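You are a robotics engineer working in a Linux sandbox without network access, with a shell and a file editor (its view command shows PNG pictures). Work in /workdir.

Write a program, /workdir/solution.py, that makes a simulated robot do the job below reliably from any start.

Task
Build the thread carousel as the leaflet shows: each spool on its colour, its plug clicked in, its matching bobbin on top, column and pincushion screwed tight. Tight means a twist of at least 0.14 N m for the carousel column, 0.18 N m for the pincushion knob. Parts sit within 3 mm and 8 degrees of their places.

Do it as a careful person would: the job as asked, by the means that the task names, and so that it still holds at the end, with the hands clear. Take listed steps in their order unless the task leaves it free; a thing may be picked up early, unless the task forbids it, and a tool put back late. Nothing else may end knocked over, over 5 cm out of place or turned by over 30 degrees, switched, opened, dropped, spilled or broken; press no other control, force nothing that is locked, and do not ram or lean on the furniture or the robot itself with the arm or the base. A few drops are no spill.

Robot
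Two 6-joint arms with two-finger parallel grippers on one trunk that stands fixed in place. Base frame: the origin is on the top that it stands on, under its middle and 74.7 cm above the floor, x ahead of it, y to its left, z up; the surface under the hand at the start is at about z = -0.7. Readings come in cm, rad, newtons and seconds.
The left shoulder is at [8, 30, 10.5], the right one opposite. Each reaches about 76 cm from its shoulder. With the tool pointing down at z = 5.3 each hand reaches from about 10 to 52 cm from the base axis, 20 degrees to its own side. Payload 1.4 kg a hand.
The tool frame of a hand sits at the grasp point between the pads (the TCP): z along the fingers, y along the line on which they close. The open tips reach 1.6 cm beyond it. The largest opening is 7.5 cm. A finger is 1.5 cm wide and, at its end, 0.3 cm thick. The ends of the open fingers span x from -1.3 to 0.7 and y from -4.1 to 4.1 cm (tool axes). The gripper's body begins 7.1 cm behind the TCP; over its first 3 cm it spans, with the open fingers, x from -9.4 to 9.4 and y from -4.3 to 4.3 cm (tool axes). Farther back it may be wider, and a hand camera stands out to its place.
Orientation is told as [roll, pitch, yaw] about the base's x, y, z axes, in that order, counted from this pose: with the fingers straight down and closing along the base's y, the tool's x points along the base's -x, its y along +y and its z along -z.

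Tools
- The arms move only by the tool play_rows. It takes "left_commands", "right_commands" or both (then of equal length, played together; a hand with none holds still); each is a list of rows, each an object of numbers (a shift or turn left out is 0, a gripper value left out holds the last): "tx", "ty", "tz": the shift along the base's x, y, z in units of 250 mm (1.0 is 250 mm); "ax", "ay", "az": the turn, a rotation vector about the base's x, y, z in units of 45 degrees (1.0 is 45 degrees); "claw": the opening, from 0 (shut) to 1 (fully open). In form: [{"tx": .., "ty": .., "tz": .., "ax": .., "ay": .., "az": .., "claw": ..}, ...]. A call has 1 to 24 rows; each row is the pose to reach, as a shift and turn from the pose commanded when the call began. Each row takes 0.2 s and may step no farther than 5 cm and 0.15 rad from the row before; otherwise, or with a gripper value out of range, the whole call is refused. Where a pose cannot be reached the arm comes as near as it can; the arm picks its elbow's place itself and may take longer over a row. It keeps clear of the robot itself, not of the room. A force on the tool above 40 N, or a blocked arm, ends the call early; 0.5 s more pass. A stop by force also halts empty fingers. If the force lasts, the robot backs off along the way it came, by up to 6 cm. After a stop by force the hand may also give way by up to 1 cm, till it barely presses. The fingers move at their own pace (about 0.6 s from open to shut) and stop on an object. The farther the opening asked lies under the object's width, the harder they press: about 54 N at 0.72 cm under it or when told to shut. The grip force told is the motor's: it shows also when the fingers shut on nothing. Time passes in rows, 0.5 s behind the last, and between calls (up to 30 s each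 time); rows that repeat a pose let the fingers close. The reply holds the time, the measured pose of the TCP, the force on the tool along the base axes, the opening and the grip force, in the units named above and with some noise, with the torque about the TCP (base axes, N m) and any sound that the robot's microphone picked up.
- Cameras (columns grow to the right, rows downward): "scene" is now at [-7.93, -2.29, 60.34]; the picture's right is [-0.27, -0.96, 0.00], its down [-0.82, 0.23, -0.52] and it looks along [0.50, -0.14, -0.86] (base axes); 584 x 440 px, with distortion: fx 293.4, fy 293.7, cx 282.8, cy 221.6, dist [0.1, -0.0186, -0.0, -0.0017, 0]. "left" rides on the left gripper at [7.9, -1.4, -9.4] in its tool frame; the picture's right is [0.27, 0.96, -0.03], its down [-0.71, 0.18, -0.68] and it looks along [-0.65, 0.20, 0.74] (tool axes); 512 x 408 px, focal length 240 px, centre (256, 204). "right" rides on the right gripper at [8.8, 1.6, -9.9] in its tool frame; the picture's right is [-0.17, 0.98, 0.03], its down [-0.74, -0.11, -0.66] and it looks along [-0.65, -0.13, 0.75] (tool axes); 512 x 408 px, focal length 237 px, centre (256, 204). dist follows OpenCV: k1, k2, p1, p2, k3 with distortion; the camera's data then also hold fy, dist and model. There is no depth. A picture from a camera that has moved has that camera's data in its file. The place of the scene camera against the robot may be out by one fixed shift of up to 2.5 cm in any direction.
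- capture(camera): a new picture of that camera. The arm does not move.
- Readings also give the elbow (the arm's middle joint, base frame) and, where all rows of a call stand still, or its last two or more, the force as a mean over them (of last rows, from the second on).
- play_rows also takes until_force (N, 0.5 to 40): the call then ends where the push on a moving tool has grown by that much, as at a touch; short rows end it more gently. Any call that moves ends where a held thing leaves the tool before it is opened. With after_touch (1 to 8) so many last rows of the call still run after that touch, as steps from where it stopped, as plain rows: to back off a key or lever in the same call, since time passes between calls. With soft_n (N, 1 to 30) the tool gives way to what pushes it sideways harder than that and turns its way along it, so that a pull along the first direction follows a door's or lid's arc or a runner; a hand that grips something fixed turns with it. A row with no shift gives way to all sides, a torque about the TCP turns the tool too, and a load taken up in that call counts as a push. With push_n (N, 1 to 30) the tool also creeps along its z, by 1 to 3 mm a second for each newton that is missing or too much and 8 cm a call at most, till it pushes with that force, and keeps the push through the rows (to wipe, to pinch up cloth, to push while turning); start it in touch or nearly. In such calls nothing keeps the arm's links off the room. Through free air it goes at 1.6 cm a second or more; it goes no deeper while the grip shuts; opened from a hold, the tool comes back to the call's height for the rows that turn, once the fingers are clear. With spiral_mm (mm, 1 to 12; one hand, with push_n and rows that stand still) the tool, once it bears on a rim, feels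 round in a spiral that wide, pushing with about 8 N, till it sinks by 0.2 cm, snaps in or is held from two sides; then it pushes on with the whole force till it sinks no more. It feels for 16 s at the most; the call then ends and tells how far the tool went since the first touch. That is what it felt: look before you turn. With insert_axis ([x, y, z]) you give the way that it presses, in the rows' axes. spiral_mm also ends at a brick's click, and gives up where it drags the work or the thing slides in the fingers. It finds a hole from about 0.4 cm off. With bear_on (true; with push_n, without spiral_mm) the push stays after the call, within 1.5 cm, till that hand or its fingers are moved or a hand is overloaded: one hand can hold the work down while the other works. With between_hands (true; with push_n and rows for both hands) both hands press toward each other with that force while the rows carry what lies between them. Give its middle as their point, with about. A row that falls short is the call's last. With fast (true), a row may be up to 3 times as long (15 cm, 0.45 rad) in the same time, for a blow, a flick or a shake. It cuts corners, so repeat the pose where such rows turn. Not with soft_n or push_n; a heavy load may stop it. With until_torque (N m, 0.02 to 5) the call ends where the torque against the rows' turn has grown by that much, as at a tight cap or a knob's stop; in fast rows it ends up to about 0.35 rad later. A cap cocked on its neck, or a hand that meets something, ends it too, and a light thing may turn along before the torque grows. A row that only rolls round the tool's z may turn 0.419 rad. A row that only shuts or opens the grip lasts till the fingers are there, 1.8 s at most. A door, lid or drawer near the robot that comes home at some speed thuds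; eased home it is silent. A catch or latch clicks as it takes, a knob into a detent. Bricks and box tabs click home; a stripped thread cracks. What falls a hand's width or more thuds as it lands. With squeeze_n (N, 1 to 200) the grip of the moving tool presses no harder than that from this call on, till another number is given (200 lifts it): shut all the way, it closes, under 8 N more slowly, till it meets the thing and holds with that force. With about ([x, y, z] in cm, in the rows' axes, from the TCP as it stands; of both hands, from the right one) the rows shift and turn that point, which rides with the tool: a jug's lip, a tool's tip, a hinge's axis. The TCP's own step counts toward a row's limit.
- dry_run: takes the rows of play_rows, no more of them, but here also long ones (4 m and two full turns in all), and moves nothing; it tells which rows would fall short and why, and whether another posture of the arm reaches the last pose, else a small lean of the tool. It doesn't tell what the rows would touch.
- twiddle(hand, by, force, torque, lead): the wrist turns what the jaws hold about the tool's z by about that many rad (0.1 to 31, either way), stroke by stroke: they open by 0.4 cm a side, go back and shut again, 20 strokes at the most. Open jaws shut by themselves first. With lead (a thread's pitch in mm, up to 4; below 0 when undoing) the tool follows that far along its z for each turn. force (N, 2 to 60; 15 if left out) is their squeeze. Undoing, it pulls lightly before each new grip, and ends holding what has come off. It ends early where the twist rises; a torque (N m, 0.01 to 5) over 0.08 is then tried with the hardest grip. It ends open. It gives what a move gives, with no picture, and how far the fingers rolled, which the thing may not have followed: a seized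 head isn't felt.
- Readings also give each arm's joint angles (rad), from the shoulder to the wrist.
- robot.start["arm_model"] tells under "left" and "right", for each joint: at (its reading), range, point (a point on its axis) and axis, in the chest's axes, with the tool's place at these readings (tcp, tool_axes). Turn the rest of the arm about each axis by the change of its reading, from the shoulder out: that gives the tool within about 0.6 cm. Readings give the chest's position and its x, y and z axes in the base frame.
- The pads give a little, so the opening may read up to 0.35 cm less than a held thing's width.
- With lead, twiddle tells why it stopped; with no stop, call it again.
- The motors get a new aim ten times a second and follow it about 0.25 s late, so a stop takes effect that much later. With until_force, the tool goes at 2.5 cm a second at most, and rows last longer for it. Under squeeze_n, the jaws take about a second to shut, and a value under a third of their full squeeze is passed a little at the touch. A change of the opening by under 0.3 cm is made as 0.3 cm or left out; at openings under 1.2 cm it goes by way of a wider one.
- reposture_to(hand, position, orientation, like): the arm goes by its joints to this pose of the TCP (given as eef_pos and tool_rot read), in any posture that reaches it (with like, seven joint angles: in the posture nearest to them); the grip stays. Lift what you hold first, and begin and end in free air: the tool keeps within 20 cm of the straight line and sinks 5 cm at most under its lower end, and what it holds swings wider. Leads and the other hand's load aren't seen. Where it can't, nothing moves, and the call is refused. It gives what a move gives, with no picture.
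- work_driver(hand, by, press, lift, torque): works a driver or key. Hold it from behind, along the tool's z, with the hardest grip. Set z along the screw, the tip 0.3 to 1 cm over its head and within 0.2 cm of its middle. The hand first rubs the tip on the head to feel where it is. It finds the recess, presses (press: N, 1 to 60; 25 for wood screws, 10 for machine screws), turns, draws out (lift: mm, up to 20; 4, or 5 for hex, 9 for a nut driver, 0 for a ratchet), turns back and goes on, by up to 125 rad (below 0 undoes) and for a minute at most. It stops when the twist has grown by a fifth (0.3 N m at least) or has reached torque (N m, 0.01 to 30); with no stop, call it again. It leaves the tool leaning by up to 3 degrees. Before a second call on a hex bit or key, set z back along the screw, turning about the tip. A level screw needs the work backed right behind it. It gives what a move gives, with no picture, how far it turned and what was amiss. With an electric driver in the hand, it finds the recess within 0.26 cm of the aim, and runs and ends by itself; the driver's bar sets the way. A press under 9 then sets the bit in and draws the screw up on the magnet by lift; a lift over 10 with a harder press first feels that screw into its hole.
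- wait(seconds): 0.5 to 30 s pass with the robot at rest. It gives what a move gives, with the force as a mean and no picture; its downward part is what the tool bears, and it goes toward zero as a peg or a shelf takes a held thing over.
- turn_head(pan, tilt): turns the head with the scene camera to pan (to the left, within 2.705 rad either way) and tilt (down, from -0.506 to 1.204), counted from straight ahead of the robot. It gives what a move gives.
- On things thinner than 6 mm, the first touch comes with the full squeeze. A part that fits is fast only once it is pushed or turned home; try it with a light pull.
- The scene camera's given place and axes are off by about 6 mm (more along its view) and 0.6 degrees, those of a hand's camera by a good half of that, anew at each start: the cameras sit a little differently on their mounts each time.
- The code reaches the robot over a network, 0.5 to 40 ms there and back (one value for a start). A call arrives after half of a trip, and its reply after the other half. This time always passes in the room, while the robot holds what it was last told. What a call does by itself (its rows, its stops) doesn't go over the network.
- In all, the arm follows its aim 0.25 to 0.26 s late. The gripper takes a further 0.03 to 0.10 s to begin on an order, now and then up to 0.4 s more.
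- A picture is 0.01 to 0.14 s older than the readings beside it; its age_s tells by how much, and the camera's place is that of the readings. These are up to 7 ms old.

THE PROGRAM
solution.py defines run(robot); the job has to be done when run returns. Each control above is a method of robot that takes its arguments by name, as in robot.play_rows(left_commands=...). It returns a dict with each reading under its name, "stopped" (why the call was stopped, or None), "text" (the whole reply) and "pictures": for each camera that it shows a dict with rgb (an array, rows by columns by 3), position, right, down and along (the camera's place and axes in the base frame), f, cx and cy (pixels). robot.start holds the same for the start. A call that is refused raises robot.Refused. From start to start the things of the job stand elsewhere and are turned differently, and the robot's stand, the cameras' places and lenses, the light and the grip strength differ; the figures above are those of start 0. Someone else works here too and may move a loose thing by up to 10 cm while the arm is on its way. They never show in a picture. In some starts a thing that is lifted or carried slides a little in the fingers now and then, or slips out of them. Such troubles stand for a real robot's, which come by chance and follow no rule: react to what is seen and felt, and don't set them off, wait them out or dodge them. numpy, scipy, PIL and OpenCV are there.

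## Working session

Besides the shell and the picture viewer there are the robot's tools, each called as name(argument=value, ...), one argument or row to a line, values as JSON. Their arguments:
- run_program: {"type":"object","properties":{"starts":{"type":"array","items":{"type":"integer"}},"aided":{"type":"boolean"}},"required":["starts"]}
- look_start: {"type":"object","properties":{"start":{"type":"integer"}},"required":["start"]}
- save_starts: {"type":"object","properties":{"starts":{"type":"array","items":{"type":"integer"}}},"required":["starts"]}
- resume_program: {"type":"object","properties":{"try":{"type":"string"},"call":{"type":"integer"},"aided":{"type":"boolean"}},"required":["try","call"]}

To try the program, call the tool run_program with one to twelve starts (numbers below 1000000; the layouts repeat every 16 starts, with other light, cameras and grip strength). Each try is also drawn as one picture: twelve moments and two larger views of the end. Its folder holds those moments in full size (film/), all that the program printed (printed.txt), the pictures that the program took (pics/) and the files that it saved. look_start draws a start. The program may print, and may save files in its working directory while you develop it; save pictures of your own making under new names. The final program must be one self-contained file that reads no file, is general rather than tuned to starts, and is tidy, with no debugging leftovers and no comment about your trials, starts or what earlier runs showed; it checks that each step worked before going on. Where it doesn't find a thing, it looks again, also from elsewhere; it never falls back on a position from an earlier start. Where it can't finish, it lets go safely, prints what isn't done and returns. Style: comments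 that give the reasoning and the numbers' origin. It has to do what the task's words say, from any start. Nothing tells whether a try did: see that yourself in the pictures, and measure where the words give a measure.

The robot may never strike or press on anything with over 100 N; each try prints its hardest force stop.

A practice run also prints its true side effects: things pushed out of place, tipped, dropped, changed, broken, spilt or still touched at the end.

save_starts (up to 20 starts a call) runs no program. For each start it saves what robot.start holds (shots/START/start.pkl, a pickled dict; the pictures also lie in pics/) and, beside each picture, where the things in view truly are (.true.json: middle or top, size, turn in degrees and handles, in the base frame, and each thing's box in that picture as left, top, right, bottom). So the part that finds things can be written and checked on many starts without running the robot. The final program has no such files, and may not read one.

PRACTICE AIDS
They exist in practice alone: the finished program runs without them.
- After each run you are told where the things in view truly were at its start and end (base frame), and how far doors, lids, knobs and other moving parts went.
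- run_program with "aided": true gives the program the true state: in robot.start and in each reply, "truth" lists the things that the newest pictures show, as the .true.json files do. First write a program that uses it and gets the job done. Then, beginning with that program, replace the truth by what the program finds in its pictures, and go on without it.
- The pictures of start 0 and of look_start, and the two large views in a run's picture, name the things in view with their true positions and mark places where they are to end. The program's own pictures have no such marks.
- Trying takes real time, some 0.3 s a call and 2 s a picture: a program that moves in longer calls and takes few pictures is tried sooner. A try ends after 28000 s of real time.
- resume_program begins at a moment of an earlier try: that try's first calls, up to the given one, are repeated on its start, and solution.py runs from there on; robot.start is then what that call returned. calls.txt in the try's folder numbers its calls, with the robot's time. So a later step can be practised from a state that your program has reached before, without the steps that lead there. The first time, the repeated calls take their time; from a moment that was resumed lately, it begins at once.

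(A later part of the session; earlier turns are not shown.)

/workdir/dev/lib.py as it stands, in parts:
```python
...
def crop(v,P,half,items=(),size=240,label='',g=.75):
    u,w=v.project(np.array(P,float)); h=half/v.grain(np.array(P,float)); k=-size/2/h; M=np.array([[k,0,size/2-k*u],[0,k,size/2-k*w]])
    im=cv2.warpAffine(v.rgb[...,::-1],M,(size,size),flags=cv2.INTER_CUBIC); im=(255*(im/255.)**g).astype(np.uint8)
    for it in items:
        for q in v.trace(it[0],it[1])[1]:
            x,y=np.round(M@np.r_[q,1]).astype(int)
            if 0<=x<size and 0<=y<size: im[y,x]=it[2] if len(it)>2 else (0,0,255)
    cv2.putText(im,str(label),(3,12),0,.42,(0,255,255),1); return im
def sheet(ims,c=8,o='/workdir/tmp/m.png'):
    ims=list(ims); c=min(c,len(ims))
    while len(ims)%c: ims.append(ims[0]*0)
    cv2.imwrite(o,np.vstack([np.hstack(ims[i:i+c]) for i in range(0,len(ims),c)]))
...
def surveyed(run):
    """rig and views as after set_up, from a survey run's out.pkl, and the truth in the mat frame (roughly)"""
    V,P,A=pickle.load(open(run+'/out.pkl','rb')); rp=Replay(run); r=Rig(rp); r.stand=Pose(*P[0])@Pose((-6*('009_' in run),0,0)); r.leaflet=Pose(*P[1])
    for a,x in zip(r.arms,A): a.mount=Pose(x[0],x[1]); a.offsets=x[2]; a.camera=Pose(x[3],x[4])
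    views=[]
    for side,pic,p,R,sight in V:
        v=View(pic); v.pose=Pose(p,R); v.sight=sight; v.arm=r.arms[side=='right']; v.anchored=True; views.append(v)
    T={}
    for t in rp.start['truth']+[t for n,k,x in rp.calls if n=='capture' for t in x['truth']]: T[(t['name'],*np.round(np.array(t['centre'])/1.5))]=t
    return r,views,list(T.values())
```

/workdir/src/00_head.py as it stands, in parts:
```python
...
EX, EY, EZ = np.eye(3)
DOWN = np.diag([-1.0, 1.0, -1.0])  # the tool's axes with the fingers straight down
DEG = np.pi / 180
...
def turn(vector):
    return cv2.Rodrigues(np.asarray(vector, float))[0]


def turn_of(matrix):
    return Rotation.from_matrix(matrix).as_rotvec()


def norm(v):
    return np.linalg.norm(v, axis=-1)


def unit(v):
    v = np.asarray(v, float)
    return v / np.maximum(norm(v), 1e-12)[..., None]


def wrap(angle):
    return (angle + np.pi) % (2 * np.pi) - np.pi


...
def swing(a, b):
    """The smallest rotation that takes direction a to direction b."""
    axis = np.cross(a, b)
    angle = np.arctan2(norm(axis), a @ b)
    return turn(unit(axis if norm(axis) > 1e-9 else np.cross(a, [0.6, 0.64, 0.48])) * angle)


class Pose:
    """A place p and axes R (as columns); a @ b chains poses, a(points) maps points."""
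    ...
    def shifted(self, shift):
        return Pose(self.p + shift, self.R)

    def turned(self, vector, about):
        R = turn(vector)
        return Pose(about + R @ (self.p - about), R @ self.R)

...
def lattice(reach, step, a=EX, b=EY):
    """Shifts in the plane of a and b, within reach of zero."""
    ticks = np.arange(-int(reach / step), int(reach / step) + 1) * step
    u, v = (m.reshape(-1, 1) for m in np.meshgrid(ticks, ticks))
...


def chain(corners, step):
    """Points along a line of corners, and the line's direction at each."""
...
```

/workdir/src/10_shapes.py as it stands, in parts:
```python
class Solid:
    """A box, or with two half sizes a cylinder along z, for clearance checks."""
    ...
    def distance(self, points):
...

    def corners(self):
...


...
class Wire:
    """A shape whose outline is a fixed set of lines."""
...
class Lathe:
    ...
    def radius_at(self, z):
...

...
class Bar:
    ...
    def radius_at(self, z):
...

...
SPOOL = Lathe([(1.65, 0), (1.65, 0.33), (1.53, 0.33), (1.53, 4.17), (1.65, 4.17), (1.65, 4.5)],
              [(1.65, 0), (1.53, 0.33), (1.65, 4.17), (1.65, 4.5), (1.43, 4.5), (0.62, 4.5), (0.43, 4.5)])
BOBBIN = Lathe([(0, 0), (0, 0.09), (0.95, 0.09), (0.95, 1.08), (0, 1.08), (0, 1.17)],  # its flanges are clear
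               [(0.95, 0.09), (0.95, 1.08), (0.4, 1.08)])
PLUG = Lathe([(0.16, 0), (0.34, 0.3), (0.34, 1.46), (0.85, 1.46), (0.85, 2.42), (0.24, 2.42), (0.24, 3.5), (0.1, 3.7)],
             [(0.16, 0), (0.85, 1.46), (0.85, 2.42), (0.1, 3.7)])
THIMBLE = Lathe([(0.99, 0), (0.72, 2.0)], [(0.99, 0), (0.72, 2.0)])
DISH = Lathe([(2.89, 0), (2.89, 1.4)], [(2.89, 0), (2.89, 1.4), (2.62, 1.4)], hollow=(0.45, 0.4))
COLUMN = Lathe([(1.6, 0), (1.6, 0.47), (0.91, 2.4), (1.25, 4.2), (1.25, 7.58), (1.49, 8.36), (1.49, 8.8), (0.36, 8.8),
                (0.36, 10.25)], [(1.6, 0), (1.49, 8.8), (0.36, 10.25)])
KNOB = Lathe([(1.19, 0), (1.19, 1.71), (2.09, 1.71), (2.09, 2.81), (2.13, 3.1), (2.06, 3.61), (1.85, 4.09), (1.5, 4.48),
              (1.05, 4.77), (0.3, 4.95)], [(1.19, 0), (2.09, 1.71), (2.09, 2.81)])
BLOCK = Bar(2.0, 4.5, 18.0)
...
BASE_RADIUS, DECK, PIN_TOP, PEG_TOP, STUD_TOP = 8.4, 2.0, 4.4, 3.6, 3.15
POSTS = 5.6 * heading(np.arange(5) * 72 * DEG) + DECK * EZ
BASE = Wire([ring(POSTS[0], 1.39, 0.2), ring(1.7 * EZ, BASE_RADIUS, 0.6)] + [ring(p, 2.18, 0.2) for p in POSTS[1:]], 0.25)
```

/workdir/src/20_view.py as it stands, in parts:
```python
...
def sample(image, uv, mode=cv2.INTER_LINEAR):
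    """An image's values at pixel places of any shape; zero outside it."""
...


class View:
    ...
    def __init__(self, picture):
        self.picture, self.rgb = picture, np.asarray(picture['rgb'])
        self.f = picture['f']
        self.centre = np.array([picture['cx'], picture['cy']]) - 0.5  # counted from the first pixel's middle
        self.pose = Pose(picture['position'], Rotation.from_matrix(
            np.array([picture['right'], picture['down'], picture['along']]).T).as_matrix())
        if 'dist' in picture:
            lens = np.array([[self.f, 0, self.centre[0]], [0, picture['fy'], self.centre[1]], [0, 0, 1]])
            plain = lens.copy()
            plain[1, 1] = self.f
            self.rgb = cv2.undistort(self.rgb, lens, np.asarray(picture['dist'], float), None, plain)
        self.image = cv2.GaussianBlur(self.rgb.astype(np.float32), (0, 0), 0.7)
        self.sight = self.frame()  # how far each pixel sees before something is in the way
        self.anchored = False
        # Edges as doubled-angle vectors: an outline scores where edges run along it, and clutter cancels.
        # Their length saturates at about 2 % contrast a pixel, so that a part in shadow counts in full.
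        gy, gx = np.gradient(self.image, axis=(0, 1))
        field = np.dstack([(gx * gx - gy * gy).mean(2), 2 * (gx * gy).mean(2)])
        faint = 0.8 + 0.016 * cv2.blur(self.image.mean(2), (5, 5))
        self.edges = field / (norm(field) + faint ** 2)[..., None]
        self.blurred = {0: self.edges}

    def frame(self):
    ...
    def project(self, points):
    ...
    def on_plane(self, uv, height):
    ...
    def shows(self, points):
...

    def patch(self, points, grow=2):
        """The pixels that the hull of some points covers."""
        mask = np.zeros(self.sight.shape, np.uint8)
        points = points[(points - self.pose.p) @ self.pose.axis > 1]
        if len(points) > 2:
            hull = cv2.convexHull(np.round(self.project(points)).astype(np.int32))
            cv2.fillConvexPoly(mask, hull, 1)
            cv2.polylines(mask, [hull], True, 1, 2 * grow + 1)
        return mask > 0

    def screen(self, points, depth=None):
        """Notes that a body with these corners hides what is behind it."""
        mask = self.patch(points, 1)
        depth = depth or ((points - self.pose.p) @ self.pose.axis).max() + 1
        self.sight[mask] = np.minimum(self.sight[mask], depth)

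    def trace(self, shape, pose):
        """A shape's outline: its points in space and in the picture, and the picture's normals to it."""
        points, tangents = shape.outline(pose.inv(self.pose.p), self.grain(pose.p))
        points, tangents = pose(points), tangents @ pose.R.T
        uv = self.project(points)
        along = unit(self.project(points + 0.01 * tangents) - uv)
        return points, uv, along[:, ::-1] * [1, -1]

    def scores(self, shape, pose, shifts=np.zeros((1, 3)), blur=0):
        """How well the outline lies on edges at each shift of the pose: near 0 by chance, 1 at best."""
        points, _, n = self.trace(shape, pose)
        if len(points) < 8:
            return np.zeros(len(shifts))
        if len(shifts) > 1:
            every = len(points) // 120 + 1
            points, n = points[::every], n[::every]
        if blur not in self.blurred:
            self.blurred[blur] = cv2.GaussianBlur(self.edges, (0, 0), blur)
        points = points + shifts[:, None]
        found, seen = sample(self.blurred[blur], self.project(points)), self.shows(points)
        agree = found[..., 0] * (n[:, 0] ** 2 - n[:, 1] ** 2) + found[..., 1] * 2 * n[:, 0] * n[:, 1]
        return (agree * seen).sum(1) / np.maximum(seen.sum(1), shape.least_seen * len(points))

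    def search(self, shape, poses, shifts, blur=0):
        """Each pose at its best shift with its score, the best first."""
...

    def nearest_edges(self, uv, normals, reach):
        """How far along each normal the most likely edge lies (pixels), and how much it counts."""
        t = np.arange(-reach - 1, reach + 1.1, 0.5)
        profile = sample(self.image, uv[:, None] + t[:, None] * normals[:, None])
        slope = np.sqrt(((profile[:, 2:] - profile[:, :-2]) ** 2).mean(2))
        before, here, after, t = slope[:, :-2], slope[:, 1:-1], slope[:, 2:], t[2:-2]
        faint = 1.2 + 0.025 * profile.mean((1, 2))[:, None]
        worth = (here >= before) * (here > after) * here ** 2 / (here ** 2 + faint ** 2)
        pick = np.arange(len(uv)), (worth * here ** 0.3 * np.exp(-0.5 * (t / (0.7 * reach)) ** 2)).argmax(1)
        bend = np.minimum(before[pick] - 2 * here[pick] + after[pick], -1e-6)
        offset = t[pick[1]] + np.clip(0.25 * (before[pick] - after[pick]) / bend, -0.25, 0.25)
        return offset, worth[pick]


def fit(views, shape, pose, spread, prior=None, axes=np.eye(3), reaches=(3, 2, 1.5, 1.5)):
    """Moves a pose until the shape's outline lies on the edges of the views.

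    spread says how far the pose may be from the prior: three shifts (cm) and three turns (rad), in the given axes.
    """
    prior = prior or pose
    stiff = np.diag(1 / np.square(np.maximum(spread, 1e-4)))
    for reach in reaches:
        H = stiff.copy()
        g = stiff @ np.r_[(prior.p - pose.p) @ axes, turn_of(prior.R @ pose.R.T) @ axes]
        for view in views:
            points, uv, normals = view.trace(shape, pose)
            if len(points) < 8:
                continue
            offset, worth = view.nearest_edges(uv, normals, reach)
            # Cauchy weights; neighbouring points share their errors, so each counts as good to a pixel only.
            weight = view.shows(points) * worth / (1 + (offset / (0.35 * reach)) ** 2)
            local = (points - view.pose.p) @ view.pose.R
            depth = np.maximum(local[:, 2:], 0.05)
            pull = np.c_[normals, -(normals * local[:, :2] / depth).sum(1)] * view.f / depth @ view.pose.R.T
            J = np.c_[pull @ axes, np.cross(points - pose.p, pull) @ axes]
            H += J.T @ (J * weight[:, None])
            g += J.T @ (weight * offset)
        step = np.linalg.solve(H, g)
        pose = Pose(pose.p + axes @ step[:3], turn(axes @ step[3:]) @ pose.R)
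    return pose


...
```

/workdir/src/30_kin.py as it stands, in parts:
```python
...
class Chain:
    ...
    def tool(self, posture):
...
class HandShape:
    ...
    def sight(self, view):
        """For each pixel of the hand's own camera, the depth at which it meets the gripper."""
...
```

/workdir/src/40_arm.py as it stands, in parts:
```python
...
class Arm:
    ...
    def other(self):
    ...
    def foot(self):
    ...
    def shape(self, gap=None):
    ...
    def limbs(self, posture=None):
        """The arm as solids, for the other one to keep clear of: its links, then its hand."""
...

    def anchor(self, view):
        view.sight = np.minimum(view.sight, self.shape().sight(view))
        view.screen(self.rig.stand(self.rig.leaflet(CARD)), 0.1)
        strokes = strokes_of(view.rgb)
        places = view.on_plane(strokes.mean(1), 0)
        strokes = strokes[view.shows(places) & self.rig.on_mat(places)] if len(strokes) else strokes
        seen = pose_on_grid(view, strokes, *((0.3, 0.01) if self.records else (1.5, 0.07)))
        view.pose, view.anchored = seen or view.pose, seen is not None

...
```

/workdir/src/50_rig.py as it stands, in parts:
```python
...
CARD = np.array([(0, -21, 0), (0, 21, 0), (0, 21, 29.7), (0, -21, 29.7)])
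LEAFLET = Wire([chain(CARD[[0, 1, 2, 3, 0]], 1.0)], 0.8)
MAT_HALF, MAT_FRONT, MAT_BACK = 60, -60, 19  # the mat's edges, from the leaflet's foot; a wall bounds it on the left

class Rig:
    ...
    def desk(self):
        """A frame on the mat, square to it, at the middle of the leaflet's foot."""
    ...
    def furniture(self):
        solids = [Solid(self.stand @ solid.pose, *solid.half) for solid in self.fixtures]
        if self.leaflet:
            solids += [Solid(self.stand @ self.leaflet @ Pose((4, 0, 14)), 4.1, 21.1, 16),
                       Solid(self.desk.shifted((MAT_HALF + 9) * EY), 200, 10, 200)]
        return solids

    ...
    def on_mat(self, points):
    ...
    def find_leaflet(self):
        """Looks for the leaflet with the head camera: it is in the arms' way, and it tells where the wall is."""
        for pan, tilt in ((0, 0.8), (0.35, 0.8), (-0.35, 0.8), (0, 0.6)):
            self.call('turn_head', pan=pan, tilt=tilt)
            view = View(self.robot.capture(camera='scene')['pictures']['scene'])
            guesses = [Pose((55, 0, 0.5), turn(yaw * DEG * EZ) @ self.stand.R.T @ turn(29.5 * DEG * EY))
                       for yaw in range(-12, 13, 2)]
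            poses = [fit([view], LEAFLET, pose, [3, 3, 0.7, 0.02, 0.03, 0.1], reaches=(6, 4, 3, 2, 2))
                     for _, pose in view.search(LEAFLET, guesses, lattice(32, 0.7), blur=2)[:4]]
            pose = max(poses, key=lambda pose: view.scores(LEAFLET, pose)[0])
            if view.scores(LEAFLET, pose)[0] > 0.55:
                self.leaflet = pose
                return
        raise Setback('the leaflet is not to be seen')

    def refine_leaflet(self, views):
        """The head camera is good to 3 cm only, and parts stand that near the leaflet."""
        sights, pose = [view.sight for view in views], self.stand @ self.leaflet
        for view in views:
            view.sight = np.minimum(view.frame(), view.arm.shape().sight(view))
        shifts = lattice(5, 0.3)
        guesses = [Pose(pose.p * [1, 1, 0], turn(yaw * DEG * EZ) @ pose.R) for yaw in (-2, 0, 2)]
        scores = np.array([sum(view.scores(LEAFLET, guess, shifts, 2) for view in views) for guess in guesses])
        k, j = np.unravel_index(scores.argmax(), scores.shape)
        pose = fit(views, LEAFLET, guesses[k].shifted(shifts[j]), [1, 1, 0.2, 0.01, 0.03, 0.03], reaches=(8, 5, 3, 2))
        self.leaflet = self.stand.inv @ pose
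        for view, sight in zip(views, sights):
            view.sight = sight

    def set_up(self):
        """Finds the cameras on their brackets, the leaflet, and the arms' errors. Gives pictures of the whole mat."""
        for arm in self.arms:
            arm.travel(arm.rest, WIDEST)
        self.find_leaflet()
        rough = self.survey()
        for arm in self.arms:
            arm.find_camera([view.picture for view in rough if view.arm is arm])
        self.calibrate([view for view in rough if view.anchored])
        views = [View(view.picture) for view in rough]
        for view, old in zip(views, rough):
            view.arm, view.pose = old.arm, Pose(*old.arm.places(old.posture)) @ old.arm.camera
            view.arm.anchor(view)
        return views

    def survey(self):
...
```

View /workdir/tmp/m.png

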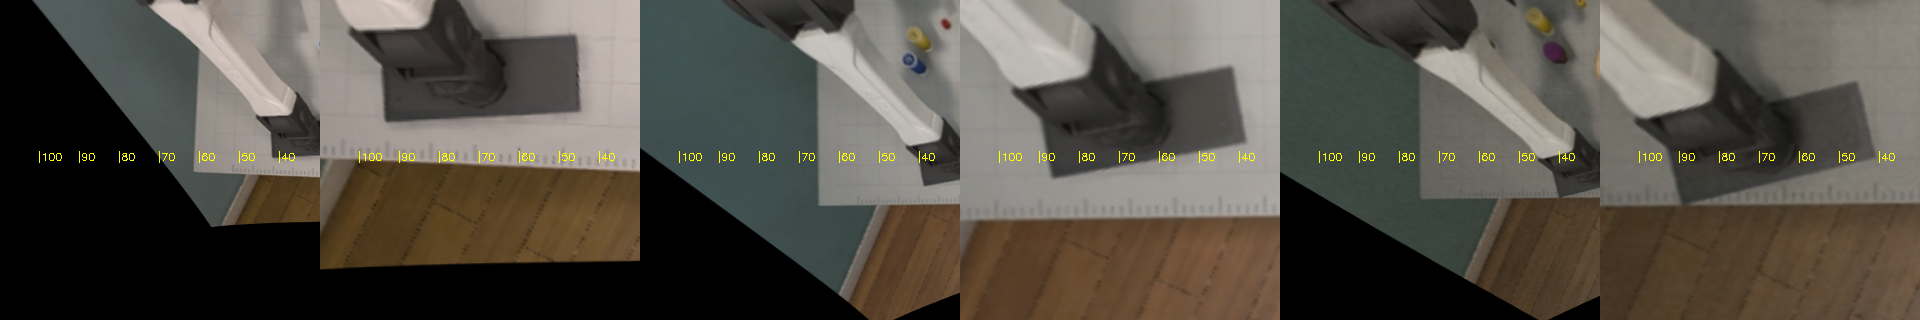

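```bash
cd /workdir && python3 - <<'E'
p='/workdir/src/50_rig.py'; s=open(p).read()
s=s.replace("MAT_HALF, MAT_FRONT, MAT_BACK = 60, -60, 19  # the mat's edges, from the leaflet's foot; a wall bounds it on the left",
"MAT_HALF, MAT_FRONT, MAT_BACK = 56, -59, 20  # the mat's edges from the leaflet's foot, less 3 cm")
s=s.replace("Solid(self.desk.shifted((MAT_HALF + 9) * EY), 200, 10, 200)]","Solid(self.desk.shifted(80 * EY), 200, 10, 200)]  # the wall, 10 cm or more left of the mat")
s=s.replace("""        guesses = [Pose(pose.p * [1, 1, 0], turn(yaw * DEG * EZ) @ pose.R) for yaw in (-2, 0, 2)]""",
"""        foot = Pose((*pose.p[:2], 0.45), swing(EY, unit(pose.R[:, 1] * [1, 1, 0])) @ turn(30 * DEG * EY))
        guesses = [foot.turned(yaw * DEG * EZ, foot.p) for yaw in (-3, -1.5, 0, 1.5, 3)]""")
s=s.replace("[1, 1, 0.2, 0.01, 0.03, 0.03], reaches=(8, 5, 3, 2))","[1, 1, 0.02, 0, 0, 0.03], reaches=(5, 3, 2))")
s=s.replace("turn(29.5 * DEG * EY)","turn(30 * DEG * EY)")
s=s.replace("""        sights, pose = [view.sight for view in views], self.stand @ self.leaflet
""","""        pose = self.stand @ self.leaflet
""").replace("""        for view, sight in zip(views, sights):
            view.sight = sight
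""","""        for view in views:
            view.arm.screen(view)
""").replace("""            view.arm.anchor(view)
        return views""","""            view.arm.anchor(view)
        self.refine_leaflet(views)
        return views""")
open(p,'w').write(s)
p='/workdir/src/40_arm.py'; s=open(p).read()
s=s.replace("""    def anchor(self, view):
        view.sight = np.minimum(view.sight, self.shape().sight(view))
        view.screen(self.rig.stand(self.rig.leaflet(CARD)), 0.1)
""","""    def screen(self, view):
        \"\"\"Marks what the gripper, the furniture and the other arm hide in a picture.\"\"\"
        view.sight = np.minimum(view.frame(), self.shape().sight(view))
        view.screen(self.rig.stand(self.rig.leaflet(CARD)), 0.1, 4)
        for solid in self.rig.furniture()[:len(self.rig.fixtures)] + self.other.limbs()[:6]:
            view.screen(solid.corners())

    def anchor(self, view):
        self.screen(view)
""")
open(p,'w').write(s)
p='/workdir/src/20_view.py'; s=open(p).read()
a=s.index("    def patch("); b=s.index("    def trace(")
s=s[:a]+'''    def patch(self, points, grow=2):
        """The pixels that the hull of some points covers."""
        mask = np.zeros(self.sight.shape, np.uint8)
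        depth = (points - self.pose.p) @ self.pose.axis - 1
        front = depth > 0
        if front.any():
            share = (depth[front, None] / (depth[front, None] - depth[~front]))[..., None]
            cuts = points[front, None] * (1 - share) + points[~front] * share  # where the hull passes the lens
            uv = self.project(np.vstack([points[front], cuts.reshape(-1, 3)]))
            hull = cv2.convexHull(np.round(uv).astype(np.int32))
            cv2.fillConvexPoly(mask, hull, 1)
            cv2.polylines(mask, [hull], True, 1, 2 * grow + 1)
        return mask > 0

    def screen(self, points, depth=None, grow=1):
        """Notes that a body with these corners hides what is behind its middle."""
        mask = self.patch(points, grow)
        self.sight[mask] = np.minimum(self.sight[mask], depth or (points.mean(0) - self.pose.p) @ self.pose.axis + 0.5)

'''+s[b:]
s=s.replace('''    def nearest_edges(''','''    def colours(self, grey):
        """Each pixel's colour against the grey ones, as a complex number: its angle is the hue, its size the saturation."""
        colour = np.log(self.image + 6) @ np.exp(2j * np.pi / 3 * np.arange(3)).astype(np.complex64)
        return colour - complex(np.median(colour.real[grey]), np.median(colour.imag[grey]))

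    def nearest_edges(''')
open(p,'w').write(s)
E
cat > src/60_bench.py <<'E'


# ---------------------------------------------------------------- finding the things

# Ranges of hue (degrees) and saturation against the grey mat, with room for the light's cast.
PAINTS = {'red': (-25, 17, 0.35, 9), 'yellow': (43, 70, 0.45, 9), 'green': (90, 165, 0.2, 9), 'blue': (-165, -105, 0.25, 9),
          'purple': (-85, -30, 0.25, 9), 'wood': (27, 50, 0.2, 0.62), 'brown': (8, 36, 0.18, 0.9)}
THREADS = ('red', 'yellow', 'green', 'blue')
# Each kind's shape, and the tilts (degrees from upright) at which it can rest on the mat, the usual one first.
KINDS = {'base': (BASE, [0]), 'block': (BLOCK, [90]), 'column': (COLUMN, [91, 0]), 'dish': (DISH, [0]),
         'knob': (KNOB, [0, 62, 90]), 'spool': (SPOOL, [0, 90]), 'bobbin': (BOBBIN, [0, 90]),
         'plug': (PLUG, [96]), 'thimble': (THIMBLE, [0, 98])}


def painted(colours, paint):
    low, high, least, most = PAINTS[paint]
    hue, saturation = np.angle(colours, True), np.abs(colours)
    return (hue > low) & (hue < high) & (saturation > least) & (saturation < most)


class Thing:
    def __init__(self, kind, paint=None):
        self.kind, self.paint = kind, paint
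        self.shape, self.tilts = KINDS[kind]
        self.pose = None  # None while it is held or lost
        self.seat = None  # its pose on the base, once it is fitted

    def __str__(self):
        return f'{self.paint} {self.kind}' if self.kind in ('spool', 'bobbin') else self.kind

    def resting(self, tilt, count):
        """The ways it can rest over the origin at a tilt, in so many directions if that shows."""
        R = turn(tilt * DEG * EY)
        faces = [R, R @ turn(90 * DEG * EZ)] if self.kind == 'block' else [R]
        poses = [Pose(-min(s.corners()[:, 2].min() for s in self.shape.solids(Pose(R=R))) * EZ, R) for R in faces]
        yaws = np.linspace(0, 2 * np.pi, count if tilt or self.kind == 'base' else 1, endpoint=False)
        return [pose.turned(yaw * EZ, pose.p) for pose in poses for yaw in yaws]

    def refit(self, views, pose, reaches=(3, 2, 1.5, 1.5)):
        """Slides and turns a resting pose onto the views' edges; gives its score over the views that show it."""
        views = [view for view in views if view.share(self.shape, pose) > 0.6 * self.shape.least_seen]
        if not views:
            return 0, pose
        pose = fit(views, self.shape, pose, [1, 1, 0, 0, 0, 0.3], reaches=reaches)
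        weights = [(view.share(self.shape, pose) / view.grain(pose.p)) ** 2 + 1e-9 for view in views]
        return np.average([view.scores(self.shape, pose)[0] for view in views], weights=weights), pose

    def match(self, view, views, pixel, tilts=None):
        """The resting pose near a pixel's ray that fits best, with its score."""
        size = max(self.shape.height, 2 * self.shape.radius)
        results = []
        for tilt in tilts or self.tilts:
            poses = [pose.shifted(view.on_plane(pixel, pose.p[2]) * [1, 1, 0]) for pose in self.resting(tilt, 30)]
            grain = view.grain(poses[0].p)
            step = max(size / 22, 1.2 * grain)
            blur = min(int(0.7 * step / grain), 5)
            for _, pose in view.search(self.shape, poses, lattice(0.45 * size, step), blur)[:3]:
                score, pose = self.refit([view], pose, (2 + 2 * blur, 2 + blur, 2))
                turns = {'base': (72, 144, 216, 288), 'plug': (180,), 'column': (180,)}.get(self.kind, ())
                results += [(score, pose)] + [self.refit([view], pose.turned(a * DEG * EZ, pose.p)) for a in turns]
        results = [self.refit(views, pose) for _, pose in sorted(results, key=lambda result: -result[0])[:3]]
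        return max(results, key=lambda result: result[0])


class Bench:
    """What lies where on the mat."""

    def __init__(self, rig):
        self.rig = rig
        self.things = [Thing('base', 'wood'), Thing('block', 'brown'), Thing('column', 'wood'), Thing('dish', 'yellow'),
                       Thing('knob', 'purple'), *(Thing(kind, paint) for kind in ('spool', 'bobbin') for paint in THREADS),
                       *(Thing('plug') for _ in THREADS), Thing('thimble')]
        self.base = self.things[0]

    def all(self, kind):
        return [thing for thing in self.things if thing.kind == kind]

    def solids(self, but=()):
        return [solid for thing in self.things if thing.pose and thing not in but for solid in thing.shape.solids(thing.pose)]

    def covered(self, view):
        """The pixels that known things account for."""
        mask = np.zeros(view.sight.shape, bool)
        for solid in self.solids():
            mask |= view.patch(solid.corners(), int(0.3 / view.grain(solid.pose.p)) + 2)
        return mask

    def blobs(self, view, paint):
        """Places in a picture where something unknown has this paint (or, with None, any contrast), with a weight."""
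        if view.open_mat is None:
            places = view.on_plane(np.indices(view.sight.shape[::-1]).T.astype(float), 1.5)
            view.open_mat = view.shows(places) & self.rig.on_mat(places) & (norm(places - view.pose.p) < 60)
            view.colour = view.colours(view.open_mat if view.open_mat.any() else view.sight >= 0)
        free = view.open_mat & ~self.covered(view)
        if paint:
            mask = cv2.morphologyEx((painted(view.colour, paint) & free).astype(np.uint8), cv2.MORPH_OPEN, np.ones((2, 2)))
            strength = cv2.morphologyEx(mask, cv2.MORPH_CLOSE, np.ones((7, 7))).astype(float)
        else:  # sharp light and dark side by side; the grid's lines and soft shadows stay under 0.03
            grey = np.log(view.image.mean(2) + 6)
            sharp = cv2.GaussianBlur(np.abs(grey - cv2.GaussianBlur(grey, (0, 0), 3)), (0, 0), 2.5)
            strength = np.maximum(sharp - 0.03, 0) * cv2.erode((free & (np.abs(view.colour) < 0.2)).astype(np.uint8), np.ones((9, 9)))
        count, labels, stats, middles = cv2.connectedComponentsWithStats((strength > 0).astype(np.uint8))
        blobs = []
        for k in range(1, count):
            grain = view.grain(view.on_plane(middles[k], 1))
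            area = stats[k, cv2.CC_STAT_AREA] * grain ** 2
            if area > 0.8 and (paint or area < 30):
                blobs.append((strength[labels == k].max() / grain, area, view, middles[k]))
        return blobs

    def find(self, thing, views):
        """Looks for a painted thing in some pictures, among what no other thing accounts for."""
        face = 1.6 * thing.shape.radius * max(thing.shape.height, 1.6 * thing.shape.radius)
        blobs = [blob for view in views for blob in self.blobs(view, thing.paint) if blob[1] > 0.2 * face]
        best = (0.45, None)
        for _, _, view, pixel in sorted(blobs, key=lambda b: -b[0] * min(b[1] / face, 1.5 * face / b[1]))[:4]:
            best = max(best, thing.match(view, views, pixel), key=lambda result: result[0])
            if best[0] > 0.7:
                break
        thing.score, thing.pose = best

    def find_pale(self, views):
        """Looks for the missing ones among the white plugs and the steel thimble, which have no colour to go by."""
        tried, found = [], []
        for _, _, view, pixel in sorted((blob for view in views for blob in self.blobs(view, None)), key=lambda b: -b[0]):
            place = view.on_plane(pixel, 1)
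            if sum(norm(place - other) < 2.5 for other in tried) < 2 and len(tried) < 30:
                tried.append(place)
                found += [(*self.all(kind)[0].match(view, views, pixel), kind) for kind in ('plug', 'thimble')]
        self.found = found
        taken = []
        for score, pose, kind in sorted(found, key=lambda result: -result[0]):
            missing = [thing for thing in self.all(kind) if thing.pose is None]
            if score > 0.3 and missing and all(norm(pose.p - other) > 2 for other in taken):
                missing[0].score, missing[0].pose = score, pose
                taken.append(pose.p)

    def find_all(self, views):
        for thing in self.things:
            if thing.pose is None and thing.paint:
                self.find(thing, views)
        self.find_pale(views)
E
python3 - <<'E'
p='/workdir/src/20_view.py'; s=open(p).read()
s=s.replace("        self.anchored = False\n","        self.anchored, self.open_mat, self.colour = False, None, None\n")
s=s.replace("    def scores(self,","""    def share(self, shape, pose):
        \"\"\"How much of a shape's outline is in sight.\"\"\"
        if unit(pose.p - self.pose.p) @ self.pose.axis < 0.2:
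            return 0
        points = self.trace(shape, pose)[0]
        return self.shows(points).mean() if len(points) else 0

    def scores(self,""")
open(p,'w').write(s)
p='/workdir/src/10_shapes.py'; s=open(p).read()
a=s.index("BASE = Wire(")
s=s[:a]+'''

class Deck(Wire):
    height, radius = PIN_TOP, BASE_RADIUS

    def solids(self, pose):
        posts = [(POSTS[0], 0.57, PEG_TOP), (DECK * EZ, 0.4, STUD_TOP)] + [(post, 0.34, PIN_TOP) for post in POSTS[1:]]
        return [Solid(pose @ Pose(DECK / 2 * EZ), BASE_RADIUS, DECK / 2)] + [
            Solid(pose @ Pose(post + (top - DECK) / 2 * EZ), radius, (top - DECK) / 2) for post, radius, top in posts]


'''+s[a:].replace("BASE = Wire(","BASE = Deck(")
open(p,'w').write(s)
E
cat > dev/t10.py <<'E'
exec(open('/workdir/dev/lib.py').read())
for run in sys.argv[1:]:
    r,views,T=surveyed(run)
    for a in r.arms: p,R=a.chain.tool(a.rest); r.state[a.side+'_eef_pos']=p; r.state[a.side+'_tool_rot']=Rotation.from_matrix(R@DOWN).as_euler('xyz')
    r.refine_leaflet(views); t=time.time(); B=r.bench; B.find_all(views); o=[]
    F=[th for th in B.things if th.pose]; name=lambda x:x['name'].split()[-1]
    pr=[(th.pose.p[:2],min((np.array(x['centre']) for x in T),key=lambda c:norm(r.stand(c)-th.pose.p))[:2]) for th in F]
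    tf=lambda x,c:(c@[1,1j])*np.exp(1j*x[2])+x[0]+1j*x[1]
    x=least_squares(lambda x:np.array([tf(x,c)-p@[1,1j] for p,c in pr]).view(float),[*r.stand.p[:2],turn_of(r.stand.R)[2]],loss='cauchy',f_scale=.2).x
    def err(kind,P):
        c=[(abs(tf(x,np.array(y['centre'][:2]))-P.p[:2]@[1,1j]),y['yaw']) for y in T if name(y)==kind]
        if not c: return 'na'
        e,yaw=min(c); d=P.axis if kind!='base' else P.R[:,0]
        return f'{e:.1f}'+(f'/{wrap(np.arctan2(d[1],d[0])-x[2]-yaw*DEG)/DEG:.0f}' if kind in('plug','column','base') else '')+('!!' if e>.5 else '')
    print(run,round(time.time()-t),'s',' '.join(f'{th.kind[:3]}:{th.score:.2f},{err(th.kind,th.pose)}' if th.pose else f'{th}:NONE' for th in B.things))
    print('    others',' '.join(f'{k[:2]}{s:.2f}'+('@p' if float(err("plug",P)[:3])<2 else '@t' if float(err("thimble",P)[:3])<2 else '') for s,P,k in sorted(B.found,key=lambda r:-r[0]) if '!!' in err(k,P) and s>.25))
E
python3 dev/t10.py runs/009_*
```

```text
runs/009_start128 10 s bas:0.92,0.0/-90 blo:0.87,0.0 col:0.79,0.1/-0 dis:0.86,0.1 kno:0.85,0.0 spo:0.82,0.0 spo:0.87,0.0 spo:0.80,0.0 spo:0.84,0.0 bob:0.94,0.1 bob:0.78,0.0 bob:0.85,0.1 bob:0.91,0.0 plu:0.51,0.1/-56 plu:0.46,0.1/-55 plu:0.45,0.1/55 plu:0.43,0.1/55 thi:0.63,0.0
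    others th0.39 th0.37@p th0.35 th0.32@p th0.29@p th0.28@p th0.25@p
runs/009_start130 11 s bas:0.89,0.0/-90 blo:0.90,0.1 col:0.71,0.0/-0 dis:0.84,0.1 kno:0.80,0.1 spo:0.82,0.1 spo:0.85,0.1 spo:0.86,0.0 spo:0.80,0.0 bob:0.88,0.1 bob:0.89,0.0 bob:0.81,0.0 bob:0.91,0.0 plu:0.58,0.1/56 plu:0.58,0.1/55 plu:0.54,0.0/55 plu:0.51,0.1/-55 thi:0.63,0.0
    others th0.29 pl0.29 th0.29 th0.29 pl0.27 th0.26
runs/009_start131 11 s bas:0.92,0.0/-90 blo:0.90,na col:0.79,0.1/-0 dis:0.83,0.1 kno:0.84,0.0 spo:0.82,0.0 spo:0.82,0.0 spo:0.80,0.1 spo:0.76,0.1 bob:0.93,0.0 bob:0.87,0.0 bob:0.88,0.0 bob:0.89,0.0 plu:0.61,0.1/56 plu:0.60,0.0/-55 plu:0.56,0.1/-55 plu:0.52,0.1/-55 thi:0.76,0.0
    others th0.43 pl0.42 th0.35@p th0.32@p th0.31 th0.30@p th0.28@p th0.28@p th0.27@p
runs/009_start136 11 s bas:0.92,0.1/-90 blo:0.88,na col:0.74,0.0/0 dis:0.84,0.0 kno:0.85,0.0 spo:0.82,0.0 spo:0.85,0.1 spo:0.79,0.0 spo:0.84,0.1 bob:0.93,0.1 bob:0.93,0.0 bob:0.78,0.0 bob:0.92,0.0 plu:0.57,0.0/55 plu:0.57,0.0/-55 plu:0.54,0.1/56 plu:0.52,0.1/-56 thi:0.73,0.0
    others th0.51@p th0.31@p pl0.30 th0.29 th0.28 th0.27@p
runs/009_start139 11 s bas:0.89,0.0/-90 blo:0.88,na col:0.72,0.1/-0 dis:0.83,0.0 kno:0.73,0.0 spo:0.83,0.0 spo:0.82,0.0 spo:0.79,0.0 spo:0.87,0.0 bob:0.94,0.0 bob:0.91,0.1 bob:0.89,0.0 bob:0.91,0.1 plu:0.39,0.0/-56 plu:0.38,0.1/-58 plu:0.37,0.1/56 plu:0.34,28.6/76!! thi:0.74,0.0
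    others pl0.34 th0.34 th0.33 th0.33@p th0.32 th0.30 th0.30 pl0.30 th0.27@p th0.27@p th0.27 pl0.26
runs/009_start141 10 s bas:0.92,0.0/-90 blo:0.92,na col:0.73,0.0/0 dis:0.71,0.3 kno:0.87,0.1 spo:0.83,0.0 spo:0.80,0.0 spo:0.79,0.0 spo:0.83,0.0 bob:0.91,0.0 bob:0.91,0.0 bob:0.86,0.0 bob:0.87,0.0 plu:0.45,0.0/-54 plu:0.43,0.0/57 plu:0.42,0.1/55 plu:0.35,42.7/-127!! thi:0.71,0.0
    others th0.47 th0.39 th0.36 pl0.35 pl0.28@p th0.28@p th0.27@p pl0.27 th0.26@p th0.25@p pl0.25
```

```bash
cd /workdir && cat > dev/t11.py <<'E'
exec(open('/workdir/dev/lib.py').read())
ims=[]
for run in sys.argv[1:]:
    r,views,T=surveyed(run)
    for a in r.arms: p,R=a.chain.tool(a.rest); r.state[a.side+'_eef_pos']=p; r.state[a.side+'_tool_rot']=Rotation.from_matrix(R@DOWN).as_euler('xyz')
    r.refine_leaflet(views); B=r.bench; B.find_all(views); seen=[]
    for s,P,k in sorted(B.found,key=lambda r:-r[0])+[(0,Pose(r.stand(np.array(t['centre']))*[1,1,0]+.9*EZ),'T') for t in T if t['name']=='bobbin plug']:
        if (k!='T' and s<.33) or any(norm(P.p-q)<2 for q in seen): continue
        seen.append(P.p)
        vs=sorted([v for v in views if v.share(PLUG,P)>.5],key=lambda v:v.grain(P.p))
        if k=='T': print(run,P.p,len(vs))
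        for v in vs[:2]: ims.append(crop(v,P.p,3.5,[(KINDS[k][0],P)] if k!='T' else [],150,f'{k[:2]} {s:.2f}'))
sheet(ims,12)
E
python3 dev/t11.py runs/009_start139 runs/009_start141 runs/009_start131
```

```text
runs/009_start139 [ 22.5  -51.97   0.9 ] 2
runs/009_start139 [ 43.51 -47.39   0.9 ] 2
runs/009_start141 [ 13.16 -29.18   0.9 ] 2
runs/009_start131 [ 49.99 -23.2    0.9 ] 3
```

View /workdir/tmp/m.png

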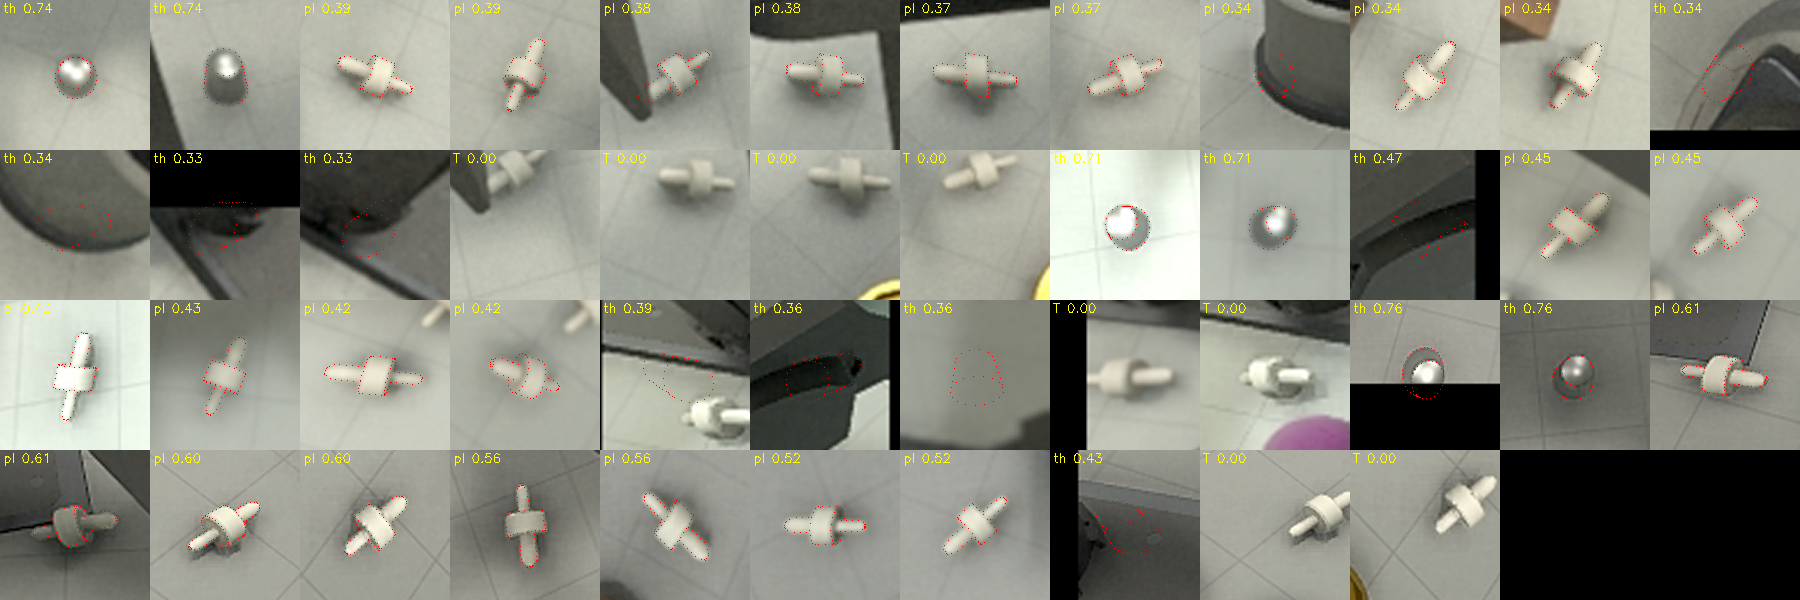

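```bash
cd /workdir && python3 - <<'E'
p='/workdir/src/60_bench.py'; s=open(p).read()
a=s.index("    def blobs("); b=s.index("    def find(self")
s=s[:a]+'''    def unknown(self, view):
        """The pixels that look at the mat, and that no known thing accounts for."""
        if view.open_mat is None:
            places = view.on_plane(np.indices(view.sight.shape[::-1]).T.astype(float), 1.5)
            view.open_mat = view.shows(places) & self.rig.on_mat(places) & (norm(places - view.pose.p) < 60)
            view.colour = view.colours(view.open_mat if view.open_mat.any() else view.sight >= 0)
        mask = view.open_mat.copy()
        for solid in self.solids():
            mask &= ~view.patch(solid.corners(), int(0.2 / view.grain(solid.pose.p)) + 2)
        return mask

    def blobs(self, view, paint):
        """Patches of a paint that nothing accounts for: sharpness of the view there, area (cm2), view and pixel."""
        mask = (self.unknown(view) & painted(view.colour, paint)).astype(np.uint8)
        mask = cv2.morphologyEx(cv2.morphologyEx(mask, cv2.MORPH_OPEN, np.ones((2, 2))), cv2.MORPH_CLOSE, np.ones((7, 7)))
        _, _, stats, middles = cv2.connectedComponentsWithStats(mask)
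        grains = [view.grain(view.on_plane(middle, 1)) for middle in middles]
        return [(1 / grain, count * grain ** 2, view, middle)
                for grain, count, middle in zip(grains, stats[:, cv2.CC_STAT_AREA], middles)][1:]

    def spots(self, view):
        """Light or dark spots of about a centimetre that nothing accounts for: strength, view and pixel."""
        gy, gx = np.gradient(cv2.GaussianBlur(np.log(view.image.mean(2) + 6), (0, 0), 3))
        (gxy, gxx), gyy = np.gradient(gx), np.gradient(gy, axis=0)
        bend = np.abs(gxx + gyy) / 2 - np.hypot((gxx - gyy) / 2, gxy)  # the lesser curvature: edges and lines have none
        peaks = (bend == cv2.dilate(bend, np.ones((13, 13)))) & (bend > 0.0015) & self.unknown(view)
        pixels = np.argwhere(peaks & (np.abs(view.colour) < 0.25))[:, ::-1].astype(float)
        free = np.min([solid.distance(view.on_plane(pixels, 1)) for solid in self.rig.furniture()], 0) > 0.5
        return [(sample(bend, pixel), view, pixel) for pixel in pixels[free]]

'''+s[b:]
a=s.index("    def covered("); b=s.index("    def unknown(")
s=s[:a]+s[b:]
s=s.replace("for _, _, view, pixel in sorted((blob for view in views for blob in self.blobs(view, None)), key=lambda b: -b[0]):","for _, view, pixel in sorted((spot for view in views for spot in self.spots(view)), key=lambda spot: -spot[0]):")
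s=s.replace("if score > 0.3 and missing","if score > 0.45 and missing")
s=s.replace("np.average([view.scores(self.shape, pose)[0] for view in views]","np.average([self.likeness(view, pose) for view in views]")
s=s.replace('''    def refit(''','''    def likeness(self, view, pose):
        score = view.scores(self.shape, pose)[0]
        if self.kind != 'plug':
            return score
        # A plug's edges are faint, but all along it is lighter than the mat on both sides.
        stations = np.linspace(-1.5, 1.5, 11)
        axis = pose(np.outer(stations, EZ))
        out = np.outer(PLUG.radius_at(stations) + 0.3, unit(np.cross(pose.axis, pose.p - view.pose.p)))
        middle, *sides = (np.log(sample(view.image, view.project(axis + k * out)).mean(1) + 6) for k in (0, 1, -1))
        return 0.7 * score + 0.45 * np.mean(np.tanh((middle - np.max(sides, 0)) / 0.08) * view.shows(axis))

    def refit(''')
open(p,'w').write(s)
p='/workdir/src/40_arm.py'; s=open(p).read()
s=s.replace("+ self.other.limbs()[:6]:","+ self.other.limbs()[:6] + self.limbs(view.posture)[:1]:").replace("the furniture and the other arm hide","the furniture and the arms hide")
open(p,'w').write(s)
p='/workdir/src/50_rig.py'; s=open(p).read()
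s=s.replace("view.arm, view.pose = old.arm, Pose(","view.arm, view.posture, view.pose = old.arm, old.posture, Pose(")
open(p,'w').write(s)
E
sed -i 's/v.anchored=True; views/v.anchored=True; v.posture=v.arm.postures([v.pose@v.arm.camera.inv])[0]; views/' dev/lib.py
python3 dev/t10.py runs/009_* | sed 's/bas:.*bob:[^ ]* //'
```

```text
runs/009_start128 10 s plu:0.80,0.1/-56 plu:0.71,0.1/-55 plu:0.70,0.1/55 plu:0.64,0.1/55 thi:0.63,0.0
    others th0.37@p th0.33 th0.33 th0.32@p th0.29@p th0.29 th0.27@p
runs/009_start130 10 s plu:0.81,0.0/55 plu:0.78,0.1/-55 plu:0.78,0.0/55 plu:0.76,0.1/56 thi:0.63,0.0
    others th0.34
runs/009_start131 10 s plu:0.82,0.1/-56 plu:0.80,0.0/-55 plu:0.79,0.1/56 plu:0.75,0.1/-55 thi:0.76,0.0
    others th0.43 th0.41 th0.33@p th0.30@p th0.29@p th0.27@p th0.26
runs/009_start136 10 s plu:0.79,0.1/-56 plu:0.78,0.1/56 plu:0.77,0.0/55 plu:0.67,0.0/-55 thi:0.73,0.0
    others th0.60 th0.55@p th0.53@p th0.40 th0.28@p th0.27@p th0.26@p
runs/009_start139 11 s plu:0.53,0.0/-56 plu:0.46,0.1/-55 plug:NONE plug:NONE thi:0.74,0.0
    others th0.54 th0.37 th0.36 th0.34@p th0.31 th0.28@p
runs/009_start141 10 s plu:0.71,0.0/57 plu:0.70,0.0/-54 plu:0.66,0.1/55 plu:0.53,0.2/-118 thi:0.71,0.0
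    others th0.46@p th0.37@p th0.25
```

```bash
cd /workdir && cat > dev/t12.py <<'E'
exec(open('/workdir/dev/lib.py').read())
ims=[]
for run in sys.argv[1:]:
    r,views,T=surveyed(run)
    for a in r.arms: p,R=a.chain.tool(a.rest); r.state[a.side+'_eef_pos']=p; r.state[a.side+'_tool_rot']=Rotation.from_matrix(R@DOWN).as_euler('xyz')
    r.refine_leaflet(views); B=r.bench; B.find_all(views); seen=[]; D=[]; S=[]
    for s,P,k in sorted(B.found,key=lambda r:-r[0]):
        if any(norm(P.p-q)<2 for q in seen): continue
        vs=sorted([v for v in views if v.share(PLUG,P)>.3],key=lambda v:v.grain(P.p))
        if k=='thimble' and .4<s<.62 or k=='plug' and .25<s<.6: ims+=[crop(v,P.p,3.5,[(KINDS[k][0],P)],150,f'{k[:2]} {s:.2f} {run[-3:]}') for v in vs[:2]]
        seen.append(P.p)
        if k!='plug' or s<.3: continue
        for v in vs:
            if v.share(PLUG,P)<.9: continue
            st=np.linspace(-1.5,1.5,11); ax=P(np.outer(st,EZ)); out=np.outer(PLUG.radius_at(st)+.3,unit(np.cross(P.axis,P.p-v.pose.p)))
            m,a,b=(np.log(sample(v.image,v.project(ax+k*out))+6) for k in (0,1,-1)); D.append((m-np.maximum(a,b)).mean(0))
            S.append(max([float(x[0]) for x in B.spots(v) if norm(v.on_plane(x[2],1)-P.p)<2]+[0])*1000)
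    D=np.array(D); print(run,D.mean(0),'min bright',D.mean(1).min().round(2),'r-b',np.percentile(D[:,0]-D[:,2],[0,50,100]),np.round(S,1))
sheet(ims,12)
E
python3 dev/t12.py runs/009_*
```

```text
runs/009_start128 [0.31 0.28 0.25] min bright 0.02 r-b [0.05 0.06 0.07] [0.  0.  0.  0.  0.  0.  0.  0.  0.  0.  2.4 0. ]
runs/009_start130 [0.41 0.38 0.35] min bright 0.26 r-b [0.04 0.07 0.08] [2.2 0.  0.  0.  1.5 0.  0.  0.  0.  0.  0.  0.  0.  0.  0. ]
runs/009_start131 [0.47 0.45 0.41] min bright 0.31 r-b [0.04 0.06 0.07] [0.  3.2 0.  0.  0.  0.  0.  0.  0.  0. ]
runs/009_start136 [0.25 0.25 0.22] min bright 0.16 r-b [0.01 0.03 0.05] [0.  0.  0.  3.4 3.2 0.  0. ]
runs/009_start139 [0.16 0.13 0.1 ] min bright -0.05 r-b [0.03 0.06 0.07] [ 0.   0.   0.   0.   0.   0.   0.   0.   0.   0.  12.1]
runs/009_start141 [0.22 0.19 0.17] min bright 0.13 r-b [0.01 0.06 0.08] [0 0 0 0 0 0 0 0 0 0 0 0]
```

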